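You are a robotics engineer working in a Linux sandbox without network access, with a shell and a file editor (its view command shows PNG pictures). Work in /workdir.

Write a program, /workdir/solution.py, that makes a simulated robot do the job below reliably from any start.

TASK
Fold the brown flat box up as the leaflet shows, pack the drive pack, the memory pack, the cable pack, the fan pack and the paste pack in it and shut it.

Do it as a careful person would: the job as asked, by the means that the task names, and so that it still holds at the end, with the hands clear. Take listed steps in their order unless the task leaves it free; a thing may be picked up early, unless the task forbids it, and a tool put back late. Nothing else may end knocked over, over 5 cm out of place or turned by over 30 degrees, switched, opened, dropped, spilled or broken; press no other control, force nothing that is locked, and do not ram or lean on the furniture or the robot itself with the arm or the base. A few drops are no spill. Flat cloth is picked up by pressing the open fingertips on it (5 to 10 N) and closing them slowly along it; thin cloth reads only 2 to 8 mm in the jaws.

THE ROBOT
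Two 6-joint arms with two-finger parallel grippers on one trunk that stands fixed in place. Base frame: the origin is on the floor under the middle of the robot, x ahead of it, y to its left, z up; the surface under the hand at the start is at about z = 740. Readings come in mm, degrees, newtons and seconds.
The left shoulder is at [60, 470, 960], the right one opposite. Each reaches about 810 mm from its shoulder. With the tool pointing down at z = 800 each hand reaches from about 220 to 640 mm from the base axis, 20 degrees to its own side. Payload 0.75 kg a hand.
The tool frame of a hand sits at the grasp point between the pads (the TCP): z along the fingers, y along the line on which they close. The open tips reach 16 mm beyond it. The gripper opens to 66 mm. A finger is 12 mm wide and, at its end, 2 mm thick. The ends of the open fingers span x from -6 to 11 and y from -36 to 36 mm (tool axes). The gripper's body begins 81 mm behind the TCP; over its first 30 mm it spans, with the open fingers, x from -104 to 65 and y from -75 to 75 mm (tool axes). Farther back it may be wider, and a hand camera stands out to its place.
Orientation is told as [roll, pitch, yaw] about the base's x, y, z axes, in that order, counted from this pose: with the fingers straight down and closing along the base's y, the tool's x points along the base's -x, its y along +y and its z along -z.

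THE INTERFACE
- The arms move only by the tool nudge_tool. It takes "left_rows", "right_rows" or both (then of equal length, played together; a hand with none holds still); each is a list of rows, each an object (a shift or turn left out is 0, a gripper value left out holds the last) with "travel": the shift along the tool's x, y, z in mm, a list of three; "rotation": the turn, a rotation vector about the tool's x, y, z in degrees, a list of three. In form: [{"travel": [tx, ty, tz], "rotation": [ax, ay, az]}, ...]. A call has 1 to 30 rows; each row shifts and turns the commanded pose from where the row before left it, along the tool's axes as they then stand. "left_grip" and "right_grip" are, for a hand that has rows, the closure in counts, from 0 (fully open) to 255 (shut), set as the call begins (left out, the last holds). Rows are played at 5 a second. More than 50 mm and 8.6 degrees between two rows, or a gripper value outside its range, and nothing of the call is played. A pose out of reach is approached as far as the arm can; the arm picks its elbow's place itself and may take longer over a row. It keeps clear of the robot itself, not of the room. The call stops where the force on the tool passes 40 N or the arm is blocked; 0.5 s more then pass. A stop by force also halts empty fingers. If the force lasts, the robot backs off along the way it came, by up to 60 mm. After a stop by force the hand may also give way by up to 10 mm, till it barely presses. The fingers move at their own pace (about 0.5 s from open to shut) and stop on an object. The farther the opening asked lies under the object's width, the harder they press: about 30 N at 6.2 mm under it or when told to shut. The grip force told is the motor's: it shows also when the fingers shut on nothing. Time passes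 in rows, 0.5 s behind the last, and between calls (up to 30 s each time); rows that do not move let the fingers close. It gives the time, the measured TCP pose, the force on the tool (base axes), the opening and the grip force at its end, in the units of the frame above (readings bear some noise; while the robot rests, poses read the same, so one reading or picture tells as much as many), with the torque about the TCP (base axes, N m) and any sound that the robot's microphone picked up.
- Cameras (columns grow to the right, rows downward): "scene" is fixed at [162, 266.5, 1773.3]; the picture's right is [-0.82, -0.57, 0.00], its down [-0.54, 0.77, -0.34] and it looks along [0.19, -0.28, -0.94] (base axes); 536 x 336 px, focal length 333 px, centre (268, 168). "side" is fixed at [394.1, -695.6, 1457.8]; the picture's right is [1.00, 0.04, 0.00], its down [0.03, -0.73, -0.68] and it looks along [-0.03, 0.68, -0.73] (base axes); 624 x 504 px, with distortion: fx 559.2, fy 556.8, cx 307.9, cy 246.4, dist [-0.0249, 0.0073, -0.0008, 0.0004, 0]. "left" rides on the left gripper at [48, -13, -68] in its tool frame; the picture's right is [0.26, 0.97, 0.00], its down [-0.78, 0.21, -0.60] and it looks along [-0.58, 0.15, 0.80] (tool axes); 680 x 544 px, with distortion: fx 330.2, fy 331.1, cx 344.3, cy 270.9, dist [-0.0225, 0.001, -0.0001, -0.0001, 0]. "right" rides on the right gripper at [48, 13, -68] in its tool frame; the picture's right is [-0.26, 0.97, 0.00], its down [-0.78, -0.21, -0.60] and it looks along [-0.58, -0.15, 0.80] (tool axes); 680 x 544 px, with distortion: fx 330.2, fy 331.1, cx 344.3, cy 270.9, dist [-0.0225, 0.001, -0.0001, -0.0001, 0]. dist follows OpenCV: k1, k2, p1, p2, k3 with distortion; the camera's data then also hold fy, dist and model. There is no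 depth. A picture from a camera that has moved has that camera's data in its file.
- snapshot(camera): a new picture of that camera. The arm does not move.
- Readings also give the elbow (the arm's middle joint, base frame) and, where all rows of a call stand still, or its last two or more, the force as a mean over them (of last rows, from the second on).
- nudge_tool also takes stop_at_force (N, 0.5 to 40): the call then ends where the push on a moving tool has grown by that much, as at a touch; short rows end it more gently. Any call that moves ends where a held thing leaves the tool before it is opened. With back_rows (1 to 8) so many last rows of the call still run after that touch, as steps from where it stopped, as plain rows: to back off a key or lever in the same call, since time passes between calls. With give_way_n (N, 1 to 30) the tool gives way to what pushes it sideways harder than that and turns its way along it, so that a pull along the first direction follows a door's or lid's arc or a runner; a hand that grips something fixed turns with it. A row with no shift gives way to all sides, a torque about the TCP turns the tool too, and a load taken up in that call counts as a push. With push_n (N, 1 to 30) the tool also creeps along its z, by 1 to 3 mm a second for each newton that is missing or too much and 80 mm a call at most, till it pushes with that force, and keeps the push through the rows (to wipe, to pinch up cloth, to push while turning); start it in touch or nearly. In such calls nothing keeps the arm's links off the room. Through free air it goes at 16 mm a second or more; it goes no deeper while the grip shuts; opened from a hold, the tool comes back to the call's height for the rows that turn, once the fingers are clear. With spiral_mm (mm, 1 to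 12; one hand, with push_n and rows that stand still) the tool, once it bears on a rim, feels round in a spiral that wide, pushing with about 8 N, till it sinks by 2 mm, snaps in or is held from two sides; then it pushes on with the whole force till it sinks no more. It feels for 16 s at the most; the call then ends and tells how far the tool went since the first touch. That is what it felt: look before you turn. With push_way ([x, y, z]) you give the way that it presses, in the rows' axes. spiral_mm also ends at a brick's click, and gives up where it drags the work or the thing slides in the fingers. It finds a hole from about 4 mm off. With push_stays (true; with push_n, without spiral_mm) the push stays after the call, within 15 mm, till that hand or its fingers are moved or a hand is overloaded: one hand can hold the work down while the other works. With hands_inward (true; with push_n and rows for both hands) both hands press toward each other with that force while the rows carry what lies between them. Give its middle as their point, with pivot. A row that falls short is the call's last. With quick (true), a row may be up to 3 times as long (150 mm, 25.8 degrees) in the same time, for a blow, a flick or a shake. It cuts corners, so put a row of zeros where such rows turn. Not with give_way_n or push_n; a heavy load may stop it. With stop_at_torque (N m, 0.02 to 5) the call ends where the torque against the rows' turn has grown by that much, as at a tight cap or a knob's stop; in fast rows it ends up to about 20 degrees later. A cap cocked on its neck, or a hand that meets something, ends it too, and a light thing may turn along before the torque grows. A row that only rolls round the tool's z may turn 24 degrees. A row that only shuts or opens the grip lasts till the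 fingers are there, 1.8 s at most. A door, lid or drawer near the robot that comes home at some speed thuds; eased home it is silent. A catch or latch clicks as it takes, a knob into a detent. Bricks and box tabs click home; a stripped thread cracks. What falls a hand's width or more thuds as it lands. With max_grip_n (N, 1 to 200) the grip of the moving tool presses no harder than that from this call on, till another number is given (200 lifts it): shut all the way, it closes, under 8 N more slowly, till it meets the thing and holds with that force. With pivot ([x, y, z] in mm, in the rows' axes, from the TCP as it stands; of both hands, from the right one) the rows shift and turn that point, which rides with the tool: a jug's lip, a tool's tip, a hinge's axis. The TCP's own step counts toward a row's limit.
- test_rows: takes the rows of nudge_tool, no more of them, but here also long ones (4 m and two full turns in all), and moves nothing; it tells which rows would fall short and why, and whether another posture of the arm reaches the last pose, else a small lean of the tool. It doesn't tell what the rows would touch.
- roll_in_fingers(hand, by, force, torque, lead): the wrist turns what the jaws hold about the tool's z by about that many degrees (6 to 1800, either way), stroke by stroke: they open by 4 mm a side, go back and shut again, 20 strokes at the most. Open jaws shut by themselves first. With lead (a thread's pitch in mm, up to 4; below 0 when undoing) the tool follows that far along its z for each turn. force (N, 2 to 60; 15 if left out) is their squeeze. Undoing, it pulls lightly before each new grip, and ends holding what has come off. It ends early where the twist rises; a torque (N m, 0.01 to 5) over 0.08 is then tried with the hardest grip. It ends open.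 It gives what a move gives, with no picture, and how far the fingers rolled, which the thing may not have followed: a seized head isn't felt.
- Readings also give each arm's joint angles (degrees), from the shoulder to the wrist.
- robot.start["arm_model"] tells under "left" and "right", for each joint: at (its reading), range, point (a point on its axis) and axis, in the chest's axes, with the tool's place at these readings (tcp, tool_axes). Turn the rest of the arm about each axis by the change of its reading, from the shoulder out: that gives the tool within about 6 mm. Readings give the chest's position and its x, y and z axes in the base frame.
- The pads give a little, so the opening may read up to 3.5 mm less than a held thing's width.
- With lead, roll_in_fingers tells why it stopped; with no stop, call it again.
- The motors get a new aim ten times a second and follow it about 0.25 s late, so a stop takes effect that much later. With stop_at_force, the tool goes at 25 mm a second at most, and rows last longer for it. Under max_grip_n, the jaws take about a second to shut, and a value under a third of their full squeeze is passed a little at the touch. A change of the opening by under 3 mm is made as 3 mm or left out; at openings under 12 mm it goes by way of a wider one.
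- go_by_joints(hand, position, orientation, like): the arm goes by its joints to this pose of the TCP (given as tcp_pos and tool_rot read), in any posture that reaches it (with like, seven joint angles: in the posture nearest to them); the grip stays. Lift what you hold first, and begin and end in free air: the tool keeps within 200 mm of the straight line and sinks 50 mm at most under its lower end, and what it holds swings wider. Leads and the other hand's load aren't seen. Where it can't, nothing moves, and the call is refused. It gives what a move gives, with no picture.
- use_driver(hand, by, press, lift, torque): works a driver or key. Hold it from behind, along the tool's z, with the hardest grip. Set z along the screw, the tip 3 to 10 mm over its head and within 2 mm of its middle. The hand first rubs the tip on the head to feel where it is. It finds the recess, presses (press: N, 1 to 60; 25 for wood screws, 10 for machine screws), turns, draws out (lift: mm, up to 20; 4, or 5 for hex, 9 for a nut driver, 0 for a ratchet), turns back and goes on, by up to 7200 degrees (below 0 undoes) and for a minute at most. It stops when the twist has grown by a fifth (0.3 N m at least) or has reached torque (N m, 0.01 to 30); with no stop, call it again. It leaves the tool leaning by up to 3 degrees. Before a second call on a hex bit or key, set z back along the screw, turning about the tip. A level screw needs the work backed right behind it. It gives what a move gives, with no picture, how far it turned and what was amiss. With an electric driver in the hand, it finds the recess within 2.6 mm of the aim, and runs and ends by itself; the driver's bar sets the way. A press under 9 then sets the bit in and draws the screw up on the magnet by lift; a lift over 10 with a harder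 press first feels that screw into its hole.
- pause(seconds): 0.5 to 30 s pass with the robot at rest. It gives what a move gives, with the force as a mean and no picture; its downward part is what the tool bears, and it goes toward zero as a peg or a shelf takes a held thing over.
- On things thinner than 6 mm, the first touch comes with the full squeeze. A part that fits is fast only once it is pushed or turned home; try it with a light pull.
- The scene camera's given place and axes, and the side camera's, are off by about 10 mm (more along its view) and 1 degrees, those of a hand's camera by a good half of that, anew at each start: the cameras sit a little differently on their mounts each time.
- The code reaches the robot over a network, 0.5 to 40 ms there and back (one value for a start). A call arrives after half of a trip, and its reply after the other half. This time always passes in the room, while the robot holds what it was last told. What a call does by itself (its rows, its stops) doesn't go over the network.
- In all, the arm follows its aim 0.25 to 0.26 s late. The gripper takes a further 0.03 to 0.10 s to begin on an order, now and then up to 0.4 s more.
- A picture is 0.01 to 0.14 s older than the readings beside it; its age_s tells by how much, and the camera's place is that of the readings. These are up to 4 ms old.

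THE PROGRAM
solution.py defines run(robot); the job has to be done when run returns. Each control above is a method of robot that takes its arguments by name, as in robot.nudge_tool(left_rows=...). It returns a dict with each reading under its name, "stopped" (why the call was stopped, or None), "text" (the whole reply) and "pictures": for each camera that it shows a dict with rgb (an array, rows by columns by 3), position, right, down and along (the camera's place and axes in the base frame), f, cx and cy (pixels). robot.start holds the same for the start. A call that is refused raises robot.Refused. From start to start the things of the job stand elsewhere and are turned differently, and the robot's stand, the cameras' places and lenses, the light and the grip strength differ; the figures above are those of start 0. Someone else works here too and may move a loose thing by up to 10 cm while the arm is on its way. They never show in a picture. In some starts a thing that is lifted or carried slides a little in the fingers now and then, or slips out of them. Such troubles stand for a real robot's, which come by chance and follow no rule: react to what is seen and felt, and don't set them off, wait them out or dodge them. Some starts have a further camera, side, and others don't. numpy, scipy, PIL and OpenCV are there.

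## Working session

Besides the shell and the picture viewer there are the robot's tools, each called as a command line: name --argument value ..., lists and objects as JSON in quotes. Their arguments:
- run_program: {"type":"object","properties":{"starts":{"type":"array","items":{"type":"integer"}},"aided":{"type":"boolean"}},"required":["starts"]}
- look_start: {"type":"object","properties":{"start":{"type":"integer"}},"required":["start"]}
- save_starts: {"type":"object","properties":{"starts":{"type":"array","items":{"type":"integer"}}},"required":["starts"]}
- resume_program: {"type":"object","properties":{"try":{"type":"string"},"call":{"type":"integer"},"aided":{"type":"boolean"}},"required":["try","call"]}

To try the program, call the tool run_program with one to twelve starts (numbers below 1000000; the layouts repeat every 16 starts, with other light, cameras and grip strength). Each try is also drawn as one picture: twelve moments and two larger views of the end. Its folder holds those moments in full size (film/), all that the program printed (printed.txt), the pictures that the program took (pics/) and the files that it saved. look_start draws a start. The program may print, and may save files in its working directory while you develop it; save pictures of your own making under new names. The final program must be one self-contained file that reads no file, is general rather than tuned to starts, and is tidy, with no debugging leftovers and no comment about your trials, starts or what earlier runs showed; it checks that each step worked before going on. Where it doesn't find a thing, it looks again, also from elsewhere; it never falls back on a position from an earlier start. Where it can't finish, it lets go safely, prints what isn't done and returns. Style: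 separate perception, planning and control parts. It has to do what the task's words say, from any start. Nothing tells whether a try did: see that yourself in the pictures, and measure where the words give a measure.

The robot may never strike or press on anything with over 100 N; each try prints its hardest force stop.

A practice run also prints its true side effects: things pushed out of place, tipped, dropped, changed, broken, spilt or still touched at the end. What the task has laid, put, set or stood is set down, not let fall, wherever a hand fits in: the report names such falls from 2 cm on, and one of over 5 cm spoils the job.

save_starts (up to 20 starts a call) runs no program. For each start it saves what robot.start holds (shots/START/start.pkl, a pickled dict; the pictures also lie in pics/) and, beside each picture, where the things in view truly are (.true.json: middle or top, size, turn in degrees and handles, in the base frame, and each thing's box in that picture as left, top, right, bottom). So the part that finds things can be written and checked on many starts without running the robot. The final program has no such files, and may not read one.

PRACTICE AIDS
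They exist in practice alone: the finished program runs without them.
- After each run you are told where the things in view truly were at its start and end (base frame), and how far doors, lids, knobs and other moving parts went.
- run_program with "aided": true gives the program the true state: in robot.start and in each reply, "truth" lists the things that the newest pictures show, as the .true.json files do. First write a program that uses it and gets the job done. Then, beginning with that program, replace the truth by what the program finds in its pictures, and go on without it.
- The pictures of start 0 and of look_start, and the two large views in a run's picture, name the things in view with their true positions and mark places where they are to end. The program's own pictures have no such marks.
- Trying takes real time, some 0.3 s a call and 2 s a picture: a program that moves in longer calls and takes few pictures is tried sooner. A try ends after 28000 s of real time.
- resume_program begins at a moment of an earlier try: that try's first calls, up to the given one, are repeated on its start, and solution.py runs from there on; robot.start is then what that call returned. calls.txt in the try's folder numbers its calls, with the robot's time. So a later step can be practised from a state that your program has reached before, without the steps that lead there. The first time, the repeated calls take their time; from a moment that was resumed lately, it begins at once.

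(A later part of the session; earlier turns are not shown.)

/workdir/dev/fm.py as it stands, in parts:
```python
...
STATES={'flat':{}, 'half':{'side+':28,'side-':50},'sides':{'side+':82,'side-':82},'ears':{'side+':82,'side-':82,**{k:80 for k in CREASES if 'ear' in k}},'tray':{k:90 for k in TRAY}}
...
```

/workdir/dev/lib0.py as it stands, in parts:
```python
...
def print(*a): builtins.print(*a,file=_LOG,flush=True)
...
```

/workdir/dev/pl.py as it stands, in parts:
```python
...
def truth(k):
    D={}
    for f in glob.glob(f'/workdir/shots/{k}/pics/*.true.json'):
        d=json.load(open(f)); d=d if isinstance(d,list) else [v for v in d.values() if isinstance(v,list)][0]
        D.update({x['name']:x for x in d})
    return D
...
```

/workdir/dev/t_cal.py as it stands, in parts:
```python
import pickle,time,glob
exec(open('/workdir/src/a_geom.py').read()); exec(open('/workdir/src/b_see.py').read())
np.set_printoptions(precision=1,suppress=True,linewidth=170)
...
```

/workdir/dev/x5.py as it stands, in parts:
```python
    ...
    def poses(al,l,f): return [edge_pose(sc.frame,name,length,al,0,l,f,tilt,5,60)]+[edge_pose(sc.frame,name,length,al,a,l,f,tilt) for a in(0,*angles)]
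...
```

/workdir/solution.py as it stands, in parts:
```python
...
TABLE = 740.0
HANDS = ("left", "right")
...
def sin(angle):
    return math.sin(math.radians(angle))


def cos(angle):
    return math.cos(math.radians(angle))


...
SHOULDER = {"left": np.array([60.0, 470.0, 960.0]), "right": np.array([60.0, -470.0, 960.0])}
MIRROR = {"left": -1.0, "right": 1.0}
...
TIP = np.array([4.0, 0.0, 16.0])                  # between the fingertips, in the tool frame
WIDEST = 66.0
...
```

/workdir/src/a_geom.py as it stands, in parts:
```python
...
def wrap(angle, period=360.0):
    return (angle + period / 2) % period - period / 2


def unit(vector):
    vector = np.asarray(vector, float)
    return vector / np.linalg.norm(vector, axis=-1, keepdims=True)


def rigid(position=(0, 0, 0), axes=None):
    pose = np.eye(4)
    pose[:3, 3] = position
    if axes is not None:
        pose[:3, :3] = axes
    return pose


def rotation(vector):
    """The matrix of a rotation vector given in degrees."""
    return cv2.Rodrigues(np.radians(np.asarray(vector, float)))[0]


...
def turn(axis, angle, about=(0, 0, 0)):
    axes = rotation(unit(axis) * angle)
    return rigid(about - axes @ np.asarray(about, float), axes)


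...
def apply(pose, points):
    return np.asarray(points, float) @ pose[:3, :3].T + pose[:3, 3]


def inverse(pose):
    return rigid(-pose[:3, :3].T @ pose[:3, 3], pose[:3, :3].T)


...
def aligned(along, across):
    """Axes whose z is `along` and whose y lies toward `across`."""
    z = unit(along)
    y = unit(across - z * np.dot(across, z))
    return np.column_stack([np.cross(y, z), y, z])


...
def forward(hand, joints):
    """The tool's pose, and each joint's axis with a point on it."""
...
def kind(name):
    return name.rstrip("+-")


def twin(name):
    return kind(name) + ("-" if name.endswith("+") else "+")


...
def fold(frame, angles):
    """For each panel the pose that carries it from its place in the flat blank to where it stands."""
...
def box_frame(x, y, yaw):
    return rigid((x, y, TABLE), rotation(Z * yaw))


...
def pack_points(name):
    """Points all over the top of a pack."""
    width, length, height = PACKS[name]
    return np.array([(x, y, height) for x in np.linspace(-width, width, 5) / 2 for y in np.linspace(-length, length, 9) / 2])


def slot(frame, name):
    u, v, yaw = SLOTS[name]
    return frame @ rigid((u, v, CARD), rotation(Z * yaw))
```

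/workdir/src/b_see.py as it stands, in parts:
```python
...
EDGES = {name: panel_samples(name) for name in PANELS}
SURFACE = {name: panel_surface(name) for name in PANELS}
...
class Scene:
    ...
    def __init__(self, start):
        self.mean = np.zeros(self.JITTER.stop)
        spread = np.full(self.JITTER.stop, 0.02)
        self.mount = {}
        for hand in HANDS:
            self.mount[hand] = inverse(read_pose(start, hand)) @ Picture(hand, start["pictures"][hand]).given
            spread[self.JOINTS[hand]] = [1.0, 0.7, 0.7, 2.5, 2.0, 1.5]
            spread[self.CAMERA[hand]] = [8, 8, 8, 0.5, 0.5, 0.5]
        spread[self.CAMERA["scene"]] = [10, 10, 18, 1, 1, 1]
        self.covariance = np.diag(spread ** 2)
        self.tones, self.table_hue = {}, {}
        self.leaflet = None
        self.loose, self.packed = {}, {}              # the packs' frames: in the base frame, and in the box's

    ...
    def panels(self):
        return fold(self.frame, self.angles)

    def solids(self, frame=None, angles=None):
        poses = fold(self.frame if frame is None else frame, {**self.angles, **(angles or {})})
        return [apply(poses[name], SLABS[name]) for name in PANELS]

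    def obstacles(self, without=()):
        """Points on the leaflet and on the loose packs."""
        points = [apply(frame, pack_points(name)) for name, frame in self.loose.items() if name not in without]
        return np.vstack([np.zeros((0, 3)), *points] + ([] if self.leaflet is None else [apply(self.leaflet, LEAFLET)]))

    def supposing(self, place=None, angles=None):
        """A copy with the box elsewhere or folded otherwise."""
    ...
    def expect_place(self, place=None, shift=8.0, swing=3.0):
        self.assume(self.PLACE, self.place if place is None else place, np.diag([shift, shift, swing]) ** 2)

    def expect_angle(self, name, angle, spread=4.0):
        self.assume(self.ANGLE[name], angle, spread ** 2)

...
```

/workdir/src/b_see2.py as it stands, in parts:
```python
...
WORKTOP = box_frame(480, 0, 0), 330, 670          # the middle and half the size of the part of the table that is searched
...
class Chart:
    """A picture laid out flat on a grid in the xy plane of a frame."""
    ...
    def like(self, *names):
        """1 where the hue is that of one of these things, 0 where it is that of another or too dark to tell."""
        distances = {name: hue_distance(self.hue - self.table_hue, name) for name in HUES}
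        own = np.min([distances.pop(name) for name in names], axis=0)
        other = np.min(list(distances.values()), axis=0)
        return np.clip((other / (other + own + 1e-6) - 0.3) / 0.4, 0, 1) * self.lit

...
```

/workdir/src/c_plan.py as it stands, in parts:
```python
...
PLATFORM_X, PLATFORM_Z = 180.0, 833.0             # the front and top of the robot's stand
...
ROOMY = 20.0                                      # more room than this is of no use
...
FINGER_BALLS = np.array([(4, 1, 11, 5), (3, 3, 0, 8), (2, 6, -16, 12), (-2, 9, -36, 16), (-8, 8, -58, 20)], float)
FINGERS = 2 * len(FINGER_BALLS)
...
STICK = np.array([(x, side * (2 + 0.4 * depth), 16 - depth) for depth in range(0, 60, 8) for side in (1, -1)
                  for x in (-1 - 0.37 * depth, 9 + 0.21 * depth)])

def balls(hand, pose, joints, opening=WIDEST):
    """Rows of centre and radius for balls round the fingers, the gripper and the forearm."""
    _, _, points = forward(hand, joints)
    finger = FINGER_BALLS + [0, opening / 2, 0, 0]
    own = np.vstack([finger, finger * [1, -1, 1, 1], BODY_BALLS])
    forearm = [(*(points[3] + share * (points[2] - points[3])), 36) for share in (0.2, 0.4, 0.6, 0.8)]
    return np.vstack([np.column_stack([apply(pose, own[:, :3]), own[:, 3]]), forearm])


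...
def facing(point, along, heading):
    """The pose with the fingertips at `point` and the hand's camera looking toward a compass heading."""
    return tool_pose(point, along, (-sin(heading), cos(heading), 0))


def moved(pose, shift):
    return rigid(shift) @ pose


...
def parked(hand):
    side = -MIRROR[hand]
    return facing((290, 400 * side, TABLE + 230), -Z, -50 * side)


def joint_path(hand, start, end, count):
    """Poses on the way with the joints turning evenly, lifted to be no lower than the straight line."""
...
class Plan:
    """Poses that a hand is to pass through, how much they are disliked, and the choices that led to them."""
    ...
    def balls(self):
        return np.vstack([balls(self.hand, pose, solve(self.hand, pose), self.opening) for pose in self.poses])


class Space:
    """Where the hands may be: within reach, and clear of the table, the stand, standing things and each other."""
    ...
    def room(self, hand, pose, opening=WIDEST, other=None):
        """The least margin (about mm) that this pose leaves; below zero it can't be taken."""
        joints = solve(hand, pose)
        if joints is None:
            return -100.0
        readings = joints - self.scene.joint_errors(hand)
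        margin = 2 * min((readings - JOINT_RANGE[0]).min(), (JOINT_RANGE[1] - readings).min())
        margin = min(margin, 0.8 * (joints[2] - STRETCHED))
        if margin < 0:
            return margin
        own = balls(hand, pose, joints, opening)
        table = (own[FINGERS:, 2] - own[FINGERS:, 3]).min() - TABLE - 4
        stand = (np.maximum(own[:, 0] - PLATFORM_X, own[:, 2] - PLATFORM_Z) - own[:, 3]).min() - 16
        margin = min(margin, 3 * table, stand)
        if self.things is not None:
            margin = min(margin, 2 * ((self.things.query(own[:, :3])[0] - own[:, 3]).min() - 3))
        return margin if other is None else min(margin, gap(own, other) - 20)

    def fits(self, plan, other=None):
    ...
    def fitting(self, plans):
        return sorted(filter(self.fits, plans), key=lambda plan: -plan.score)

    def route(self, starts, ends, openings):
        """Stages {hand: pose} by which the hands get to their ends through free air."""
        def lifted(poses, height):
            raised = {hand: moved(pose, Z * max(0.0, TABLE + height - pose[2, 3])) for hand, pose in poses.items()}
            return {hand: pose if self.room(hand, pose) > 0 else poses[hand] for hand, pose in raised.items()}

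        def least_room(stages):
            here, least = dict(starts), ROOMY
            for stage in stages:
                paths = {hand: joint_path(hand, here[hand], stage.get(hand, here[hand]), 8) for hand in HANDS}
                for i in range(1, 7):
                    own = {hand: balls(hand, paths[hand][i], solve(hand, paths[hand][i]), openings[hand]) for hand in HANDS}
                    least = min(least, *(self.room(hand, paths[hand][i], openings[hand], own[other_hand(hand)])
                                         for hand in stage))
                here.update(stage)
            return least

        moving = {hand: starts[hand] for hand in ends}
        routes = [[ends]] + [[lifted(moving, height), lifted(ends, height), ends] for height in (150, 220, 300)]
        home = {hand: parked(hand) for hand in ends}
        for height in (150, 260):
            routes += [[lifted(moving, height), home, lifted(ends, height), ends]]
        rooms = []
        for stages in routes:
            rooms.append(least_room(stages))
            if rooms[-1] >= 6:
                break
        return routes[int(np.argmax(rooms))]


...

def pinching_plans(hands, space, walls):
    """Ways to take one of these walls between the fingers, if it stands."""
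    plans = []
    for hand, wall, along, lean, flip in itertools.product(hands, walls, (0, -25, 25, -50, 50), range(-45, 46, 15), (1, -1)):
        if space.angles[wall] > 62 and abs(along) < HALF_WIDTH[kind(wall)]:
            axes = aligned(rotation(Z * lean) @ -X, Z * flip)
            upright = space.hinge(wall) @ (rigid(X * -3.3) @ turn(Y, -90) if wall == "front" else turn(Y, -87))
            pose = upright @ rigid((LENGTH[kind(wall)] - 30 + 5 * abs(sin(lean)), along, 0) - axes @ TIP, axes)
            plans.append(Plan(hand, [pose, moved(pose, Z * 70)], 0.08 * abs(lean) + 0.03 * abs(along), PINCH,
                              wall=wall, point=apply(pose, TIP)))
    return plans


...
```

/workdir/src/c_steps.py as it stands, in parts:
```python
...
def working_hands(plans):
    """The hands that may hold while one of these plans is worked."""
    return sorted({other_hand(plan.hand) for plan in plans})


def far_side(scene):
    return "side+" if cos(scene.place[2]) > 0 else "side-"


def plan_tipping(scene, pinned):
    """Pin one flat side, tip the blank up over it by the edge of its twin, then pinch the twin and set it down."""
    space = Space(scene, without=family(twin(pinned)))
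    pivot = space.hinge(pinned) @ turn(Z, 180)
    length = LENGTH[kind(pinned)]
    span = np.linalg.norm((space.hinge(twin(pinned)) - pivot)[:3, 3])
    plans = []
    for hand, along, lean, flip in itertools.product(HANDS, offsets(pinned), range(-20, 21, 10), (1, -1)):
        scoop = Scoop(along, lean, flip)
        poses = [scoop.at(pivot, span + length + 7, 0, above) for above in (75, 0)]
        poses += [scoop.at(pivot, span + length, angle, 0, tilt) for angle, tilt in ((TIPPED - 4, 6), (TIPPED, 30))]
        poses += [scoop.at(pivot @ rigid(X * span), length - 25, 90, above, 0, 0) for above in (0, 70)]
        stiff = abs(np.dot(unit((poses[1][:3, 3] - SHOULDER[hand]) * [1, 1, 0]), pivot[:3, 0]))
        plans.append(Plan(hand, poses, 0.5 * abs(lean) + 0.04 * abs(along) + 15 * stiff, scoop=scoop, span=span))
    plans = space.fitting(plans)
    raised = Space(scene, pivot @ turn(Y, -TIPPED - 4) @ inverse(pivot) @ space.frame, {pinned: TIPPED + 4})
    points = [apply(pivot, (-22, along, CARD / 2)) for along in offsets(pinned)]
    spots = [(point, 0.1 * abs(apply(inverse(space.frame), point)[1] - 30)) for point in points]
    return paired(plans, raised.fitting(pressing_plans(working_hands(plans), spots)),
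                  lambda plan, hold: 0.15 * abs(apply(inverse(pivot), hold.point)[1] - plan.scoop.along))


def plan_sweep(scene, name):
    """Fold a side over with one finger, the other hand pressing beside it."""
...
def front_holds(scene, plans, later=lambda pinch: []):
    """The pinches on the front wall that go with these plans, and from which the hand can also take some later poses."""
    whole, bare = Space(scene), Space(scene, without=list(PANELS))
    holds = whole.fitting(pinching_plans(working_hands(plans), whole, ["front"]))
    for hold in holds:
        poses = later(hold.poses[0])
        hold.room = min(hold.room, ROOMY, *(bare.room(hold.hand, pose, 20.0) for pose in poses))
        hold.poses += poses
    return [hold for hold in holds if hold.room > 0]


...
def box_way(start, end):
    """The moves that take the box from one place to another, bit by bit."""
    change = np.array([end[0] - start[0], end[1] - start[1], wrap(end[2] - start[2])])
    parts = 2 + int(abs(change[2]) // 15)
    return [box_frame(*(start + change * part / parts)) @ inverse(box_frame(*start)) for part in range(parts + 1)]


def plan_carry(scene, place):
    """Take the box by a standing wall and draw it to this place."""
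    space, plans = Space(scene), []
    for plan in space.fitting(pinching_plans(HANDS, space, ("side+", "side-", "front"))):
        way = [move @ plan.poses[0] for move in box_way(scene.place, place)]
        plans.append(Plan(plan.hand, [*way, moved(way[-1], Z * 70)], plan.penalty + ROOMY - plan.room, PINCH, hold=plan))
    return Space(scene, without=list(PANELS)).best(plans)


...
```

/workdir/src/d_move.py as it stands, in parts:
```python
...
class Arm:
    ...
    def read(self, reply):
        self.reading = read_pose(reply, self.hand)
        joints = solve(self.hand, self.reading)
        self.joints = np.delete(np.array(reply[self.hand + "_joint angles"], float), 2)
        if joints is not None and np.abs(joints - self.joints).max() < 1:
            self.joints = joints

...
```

```bash
cd /workdir && python3 - <<'E'
p='/workdir/src/c_plan.py'; s=open(p).read()
s=s.replace('''def balls(hand, pose, joints, opening=WIDEST):
    """Rows of centre and radius for balls round the fingers, the gripper and the forearm."""
    _, _, points = forward(hand, joints)
    finger = FINGER_BALLS + [0, opening / 2, 0, 0]
''','''def balls(hand, pose, joints, opening=WIDEST):
    """Rows of centre and radius for balls round the fingers, the gripper and the forearm."""
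    _, _, points = forward(hand, joints)
    finger = FINGER_BALLS + [0, (opening or 0) / 2, 0, 0]
''')
s=s.replace('''        """The least margin (about mm) that this pose leaves; below zero it can't be taken."""''','''        """The least margin (about mm) that this pose leaves; with no opening given, the fingers may touch things."""''')
s=s.replace('''        own = balls(hand, pose, joints, opening)
        table =''','''        own = balls(hand, pose, joints, opening)
        if hand in self.scene.carried:
            own = np.vstack([own, [*apply(pose, TIP), 50]])
        table =''')
s=s.replace('''            margin = min(margin, 2 * ((self.things.query(own[:, :3])[0] - own[:, 3]).min() - 3))
''','''            checked = own[FINGERS:] if opening is None else own
            margin = min(margin, 2 * ((self.things.query(checked[:, :3])[0] - checked[:, 3]).min() - 3))
''')
s=s.replace('''        home = {hand: parked(hand) for hand in ends}
''','''        halfway = {hand: joint_path(hand, starts[hand], ends[hand], 2)[0] for hand in ends}
        routes += [[lifted(moving, height), lifted(halfway, height + 60), ends] for height in (160, 230)]
        home = {hand: parked(hand) for hand in ends}
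''')
s=s.replace('''def pinching_plans(hands, space, walls):''','''def pinching_plans(hands, space, walls, bite=30.0):''').replace('LENGTH[kind(wall)] - 30 + 5','LENGTH[kind(wall)] - bite + 5')
open(p,'w').write(s)

p='/workdir/src/b_see.py'; s=open(p).read()
s=s.replace('''        self.leaflet = None
''','''        self.leaflet, self.bare = None, np.zeros((0, 2))      # its frame, and the points where the table is empty
        self.carried = set()                          # the hands that hold a pack
''')
open(p,'w').write(s)

p='/workdir/src/b_see2.py'; s=open(p).read()
s+='''

def bare_table(scene, pictures):
    """The points of the table on which nothing lies."""
    blue = seen = 0
    for picture in pictures:
        chart = Chart(scene, picture, *WORKTOP, 6.0)
        blue = blue + np.maximum(chart.like("table"), (chart.brightness > 235) & (chart.hue[..., 0] < -0.03))
        seen = seen + chart.lit
    return apply(chart.frame, chart.grid[blue > 0.55 * seen + 0.1])[:, :2]
'''
open(p,'w').write(s)

p='/workdir/src/c_steps.py'; s=open(p).read()
s=s.replace('''whole.fitting(pinching_plans(working_hands(plans), whole, ["front"]))''','''whole.fitting(pinching_plans(working_hands(plans), whole, ["front"], 20 if scene.packed else 30))''')
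s=s.replace('''pinching_plans(HANDS, space, ("side+", "side-", "front"))''','''pinching_plans(HANDS, space, ("side+", "side-", "front"), 22 if scene.packed else 30)''')
s+='''

# ---- plans for the packs

LOOKING = 105.0                   # from how far above a pack or its slot a hand looks at it


def around_pack(name, lean, flip, cant=0.0):
    """The tool's pose in a pack's frame with the pack between its fingertips; leaning keeps the pads flat on it."""
    axes = rotation(Y * cant) @ aligned(rotation(X * lean) @ -Z, X * flip)
    height = 9.5 + 3 * abs(sin(lean)) + PACKS[name][0] / 2 * abs(sin(cant))
    return rigid(Z * height - axes @ (TIP - 5 * Z), axes)


def turned_alike(name, frame):
    """The frames in which a pack would lie just the same."""
    return [frame @ turn(Z, yaw) for yaw in range(0, 360, 90 if PACKS[name][0] == PACKS[name][1] else 180)]


def room_in_tray(frame, pose, opening):
    """How far the fingers stay from the tray's walls; outside the tray they have room enough."""
    corners = apply(inverse(frame) @ pose, STICK + np.sign(STICK) * Y * opening / 2)
    if np.abs(corners[0, :2]).max() > 104:
        return ROOMY
    u, v, _ = corners[corners[:, 2] < 56].T
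    return min(105 - np.abs(u).max(), v.min() + 80, 84 - v.max())


def plan_setting(space, name, hand, held, targets):
    """Set a held pack down in one of these frames."""
    plans = []
    for frame in (frame for target in targets for frame in turned_alike(name, target)):
        pose = frame @ held
        room = room_in_tray(space.frame, pose, PACKS[name][0] + 6)
        if room > 0:
            plans.append(Plan(hand, [moved(pose, Z * LOOKING), pose], max(4 - room, 0), None, frame=frame))
    return space.best(plans)


def plan_picking(scene, name, targets, hands=HANDS):
    """Take a pack so that the same hand can set it down in one of these frames."""
    space, plans = Space(scene, without=[name]), []
    for hand, frame, lean, cant, spare in itertools.product(
            hands, turned_alike(name, scene.loose[name]), range(-40, 41, 10), (0, -12, 12), (20, 10)):
        pose = frame @ around_pack(name, lean, 1, cant)
        held = moved(around_pack(name, lean, 1), Z * PACKS[name][0] / 2 * abs(sin(cant)))
        look = moved(pose, Z * LOOKING) @ rigid(X * 20)
        plans.append(Plan(hand, [look, moved(pose, Z * 40), pose], 0.15 * abs(lean) + abs(cant) + 20 - spare,
                          min(PACKS[name][0] + spare, WIDEST), held=held, lean=lean))
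    best, settings = None, {}
    for plan in sorted(plans, key=lambda plan: plan.penalty):
        if best is not None and 2 * ROOMY - plan.penalty <= best.worth:
            break
        if space.fits(plan):
            if (plan.hand, plan.lean) not in settings:
                settings[plan.hand, plan.lean] = plan_setting(space, name, plan.hand, plan.held, targets)
            setting = settings[plan.hand, plan.lean]
            if setting is not None and (best is None or plan.score + setting.score > best.worth):
                best, plan.worth = plan, plan.score + setting.score
    return best


def footprints(scene, places):
    """Where the box covers the table at these places and on its way between them."""
    flat = np.vstack([apply(pose, SURFACE[name]) for name, pose in scene.panels.items()])
    points = [flat]
    for start, end in zip([scene.place, *places], places):
        there = box_frame(*start) @ inverse(scene.frame)
        points += [apply(move @ there, flat) for move in box_way(start, end)]
    return cKDTree(np.vstack(points)[:, :2])


def clearance(points, name, frame):
    return points.query(apply(frame, pack_points(name))[:, :2])[0].min()


def free_spots(scene, name, places):
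    """Frames on the bare table where a pack is out of the way of the box at these places, the nearest first."""
    box, here = footprints(scene, places), scene.loose[name][:3, 3]
    things, bare = cKDTree(scene.obstacles([name])[:, :2]), cKDTree(scene.bare)
    spots = []
    for hand, x, y in itertools.product(HANDS, range(270, 640, 25), range(0, 560, 25)):
        point = np.array([x, -y * MIRROR[hand], TABLE])
        way = point - SHOULDER[hand]
        frame = box_frame(*point[:2], math.degrees(math.atan2(way[1], way[0])) + 90)
        if 250 < np.linalg.norm(way[:2]) < 600 and clearance(box, name, frame) > 45 and clearance(things, name, frame) > 32:
            around = apply(frame, pack_points(name) * [1.5, 1.3, 0])[:, :2]
            spots.append((np.linalg.norm(point - here) + 1000 * np.mean(bare.query(around)[0] > 6), frame))
    return [frame for _, frame in sorted(spots, key=lambda spot: spot[0])]


# ---- where the box should lie, and what is to be done to it next

HOME = np.array([418.0, -45.0, 7.0])              # here both arms reach all round it, if its lid points to the left
SIDES = ("side+", "side-")


def mirrored(scene, place):
    """A place meant for a box whose lid points to the left, for the box as it really lies."""
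    x, y, yaw = place
    return np.array([x, y, yaw] if cos(scene.place[2]) > 0 else [x, -y, 180 - yaw], float)


def crowding(scene, place):
    """How far the box would reach into the leaflet or under the robot's stand at this place."""
    corners = np.vstack(scene.solids(box_frame(*place)))
    depth = PLATFORM_X + 12 - corners[:, 0].min()
    if scene.leaflet is not None:
        x, y, _ = apply(inverse(scene.leaflet) @ box_frame(*place) @ inverse(scene.frame), footprint_corners(scene)).T
        depth = max(depth, np.minimum(x + 6, 216 - np.abs(y)).max())
    return max(depth, 0.0)


def footprint_corners(scene):
    return np.vstack([apply(pose, EDGES[name][0]) for name, pose in scene.panels.items()])


def distance_between(first, second):
    return math.hypot(*(first[:2] - second[:2])) + 3 * abs(wrap(first[2] - second[2]))


def choose_place(scene, planners, enough, near, shunned):
    """A place near the given one where the box is clear of the room and these planners all do well."""
    grid = itertools.product((400, 418, 436), (-120, -95, -70, -45, -20, 5, 30), (-28, -21, -14, -7, 0, 7, 14, 21, 28))
    costs = []
    for place in (mirrored(scene, place) for place in grid):
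        if all(distance_between(place, other) > 35 for other in shunned):
            costs.append((0.04 * distance_between(place, near) + 0.5 * crowding(scene, place), place))
    best, best_score = None, -np.inf
    for cost, place in sorted(costs, key=lambda item: item[0])[:70]:
        if enough - cost <= best_score:
            break
        score = enough - cost
        for planner, angles in planners:
            supposed = scene.supposing(place, angles)
            supposed.loose = {}
            plan = planner(supposed)
            score = min(score, -np.inf if plan is None else plan.worth - cost)
            if score <= best_score:
                break
        else:
            best, best_score = place, score
    return best


def viewing_pose(space, hand, target):
    """A pose from which a hand's camera looks at this point, from the side of its shoulder."""
    plans = []
    for swing, distance, height in itertools.product((0, -22, 22, -44, 44), (190, 235, 150), (165, 210, 260)):
        way = rotation(Z * swing) @ unit((target - SHOULDER[hand]) * [1, 1, 0])
        pose = facing(target - way * distance + Z * height, way * 0.12 - Z, math.degrees(math.atan2(way[1], way[0])))
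        plans.append(Plan(hand, [pose], 0.1 * abs(swing) + 0.05 * abs(distance - 190) + 0.06 * (height - 165)))
    best = space.best(plans)
    return parked(hand) if best is None else best.poses[0]
'''
s=s.replace('''    corners = np.vstack(scene.solids(box_frame(*place)))
    depth = PLATFORM_X + 12 - corners[:, 0].min()
    if scene.leaflet is not None:
        x, y, _ = apply(inverse(scene.leaflet) @ box_frame(*place) @ inverse(scene.frame), footprint_corners(scene)).T
''','''    points = np.vstack([apply(pose, EDGES[name][0]) for name, pose in fold(box_frame(*place), scene.angles).items()])
    depth = PLATFORM_X + 12 - points[:, 0].min()
    if scene.leaflet is not None:
        x, y, _ = apply(inverse(scene.leaflet), points).T
''').replace('''def footprint_corners(scene):
    return np.vstack([apply(pose, EDGES[name][0]) for name, pose in scene.panels.items()])


''','')
s=s.replace('''def plan_tipping(scene, pinned):''','''def plan_tipping(scene, pinned):''')
open(p,'w').write(s)
E
cat > /tmp/t.py <<'E'
exec(open('/workdir/dev/fm.py').read().split("def one")[0])
LEAF={4:(660,-44,-14),5:(664,-104,16),6:(676,-56,14),7:(700,64,4),8:(684,12,-2),9:(648,32,-4),10:(672,-28,0),11:(632,-68,-4),12:(664,-8,14),13:(648,0,4),14:(708,-32,-6),15:(616,128,0),0:(668,-104,2),1:(656,-196,6),2:(624,-28,0),3:(676,12,0)}
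def one(k):
    D=truth(k); b=D['brown flat box']; sc.mean[33:]=0; sc.expect_place([*b['centre'][:2],b['yaw']]); sc.leaflet=box_frame(*LEAF[k]); t=time.time()
    sc.loose={n:box_frame(*D[n+' pack']['centre'][:2],D[n+' pack']['yaw']) for n in PACKS}; sc.bare=np.array([(x,y) for x in range(290,700,5) for y in range(-500,560,5)])
    far=far_side(sc); half={far:23,twin(far):48}
    P=[(lambda s:plan_tipping(s,far),{}),(lambda s:plan_sweep(s,far),half),(lambda s:plan_sweep(s,twin(far)),half)]
    pl=choose_place(sc,P,12,sc.place,[]); o=f'{k} {sc.place} -> {pl} crowd {crowding(sc,pl):.0f} '
    s2=sc.supposing(pl); s2.loose={}; o+=str([round(p(s2.supposing(None,a)).worth) for p,a in P])+' %.0fs'%(time.time()-t)
    home=mirrored(sc,HOME); fp=footprints(sc,[pl,home])
    for n in PACKS:
        if clearance(fp,n,sc.loose[n])<32:
            sp=free_spots(sc,n,[pl,home]); p=plan_picking(sc,n,sp[:1]); o+=f' | {n} {sc.loose[n][:2,3]}->{sp[0][:2,3]} {p and round(p.worth)}'; sc.loose[n]=sp[0]
    sc.expect_place(home)
    for a,v in STATES['raised'].items(): sc.expect_angle(a,v)
    o+=' ||'
    for n in PACKS:
        p=plan_picking(sc,n,[slot(sc.frame,n)]); o+=' '+('None' if p is None else f'{p.hand[0]}{p.worth:.0f}/{p.lean}'); del sc.loose[n]
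    return o+' %.0fs'%(time.time()-t)
with Pool(2) as Q:
    for o in Q.imap(one,range(16)): print(o)
E
time python3 /tmp/t.py
```

```text
0 [399. -46.  10.] -> [436. -45.  21.] crowd 0 [16, 13, 16] 26s | cable [ 371. -332.]->[ 370. -350.] 40 || l32/-20 l-5/20 r38/10 r31/-30 None 27s
1 [411. -69. -12.] -> [418. -45. -14.] crowd 0 [13, 16, 16] 10s | drive [428. 339.]->[420. 400.] 40 | memory [293. 329.]->[345. 500.] 40 | cable [ 481. -332.]->[ 470. -350.] 40 || l28/20 l23/20 r38/10 r31/-30 None 11s
2 [412. -15.  -6.] -> [418. -45. -14.] crowd 4 [13, 16, 16] 32s | fan [ 404. -291.]->[ 445. -350.] 40 || l25/-30 l23/20 r38/10 r31/-30 None 33s
3 [399.  32. 180.] -> [418.  45. 194.] crowd 0 [13, 16, 16] 36s | drive [537. 287.]->[570. 300.] 40 | memory [330. 287.]->[345. 450.] 40 || l35/-10 l40/0 r27/20 r38/-10 None 37s
4 [464. -95.  -5.] -> [418. -45. -14.] crowd 0 [13, 16, 16] 30s | memory [316. 278.]->[345. 500.] 40 || l32/-20 l23/20 r38/10 r31/-30 None 30s
5 [406. -84.   2.] -> [418. -45. -14.] crowd 0 [13, 16, 16] 26s | drive [571. 293.]->[620. 350.] 38 || l32/-20 l23/20 r38/10 r31/-30 None 27s
6 [ 411. -172.  -24.] -> [400. -95. -21.] crowd 4 [14, 17, 16] 11s | memory [371. 205.]->[345. 400.] 40 | cable [ 493. -406.]->[ 520. -425.] 40 | paste [387. 316.]->[395. 475.] 40 || l32/-20 l23/20 r38/10 r31/-30 None 12s
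7 [439. -99.   3.] -> [418. -95. -14.] crowd 0 [9, 16, 16] 36s | memory [423. 327.]->[495. 475.] 40 || l32/-20 l23/20 r38/10 r31/-30 None 37s
8 [ 443. -132.   32.] -> [436. -45.  21.] crowd 0 [16, 13, 16] 15s | drive [522. 290.]->[570. 325.] 40 | memory [402. 283.]->[495. 425.] 40 || l32/-20 l23/20 r38/10 r31/-30 None 16s
9 [352. -67. -30.] -> [400. -70. -21.] crowd 0 [16, 16, 16] 6s | drive [336. 301.]->[420. 450.] 40 | cable [ 449. -309.]->[ 445. -350.] 40 || l28/20 l23/20 r38/10 r31/-30 None 6s
10 [450. -73. -13.] -> [418. -45. -14.] crowd 0 [13, 16, 16] 17s | cable [ 417. -312.]->[ 420. -375.] 40 || l32/-20 l23/20 r38/10 r31/-30 None 18s
11 [ 455. -154.   -4.] -> [400. -95. -21.] crowd 0 [14, 17, 16] 21s | drive [473. 266.]->[570. 350.] 40 | memory [289. 230.]->[345. 500.] 40 || l32/-20 l23/20 r38/10 r31/-30 None 22s
12 [444. -90.   2.] -> [436. -45.  21.] crowd 0 [16, 13, 16] 37s || l32/-20 l23/20 r38/10 r31/-30 None 38s
13 [369. -12.  15.] -> [436. -20.  21.] crowd 0 [19, 13, 16] 26s | drive [549. 269.]->[595. 300.] 38 || l32/-20 l23/20 r38/10 r31/-30 None 27s
14 [ 424. -179.    7.] -> [400. -95. -21.] crowd 0 [14, 17, 16] 27s | drive [555. 237.]->[620. 300.] 38 | memory [425. 242.]->[345. 400.] 40 | paste [465. 352.]->[470. 375.] 40 || l32/-20 l23/20 r33/-20 r31/-30 None 28s
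15 [ 389. -100.   -1.] -> [ 418. -120.   -7.] crowd 0 [8, 15, 14] 29s | drive [450. 342.]->[470. 375.] 40 | fan [ 298. -350.]->[ 345. -400.] 40 || l28/20 l23/20 r38/10 r31/-30 None 30s
real	3m21.276s
user	6m32.643s
sys	0m0.200s
```

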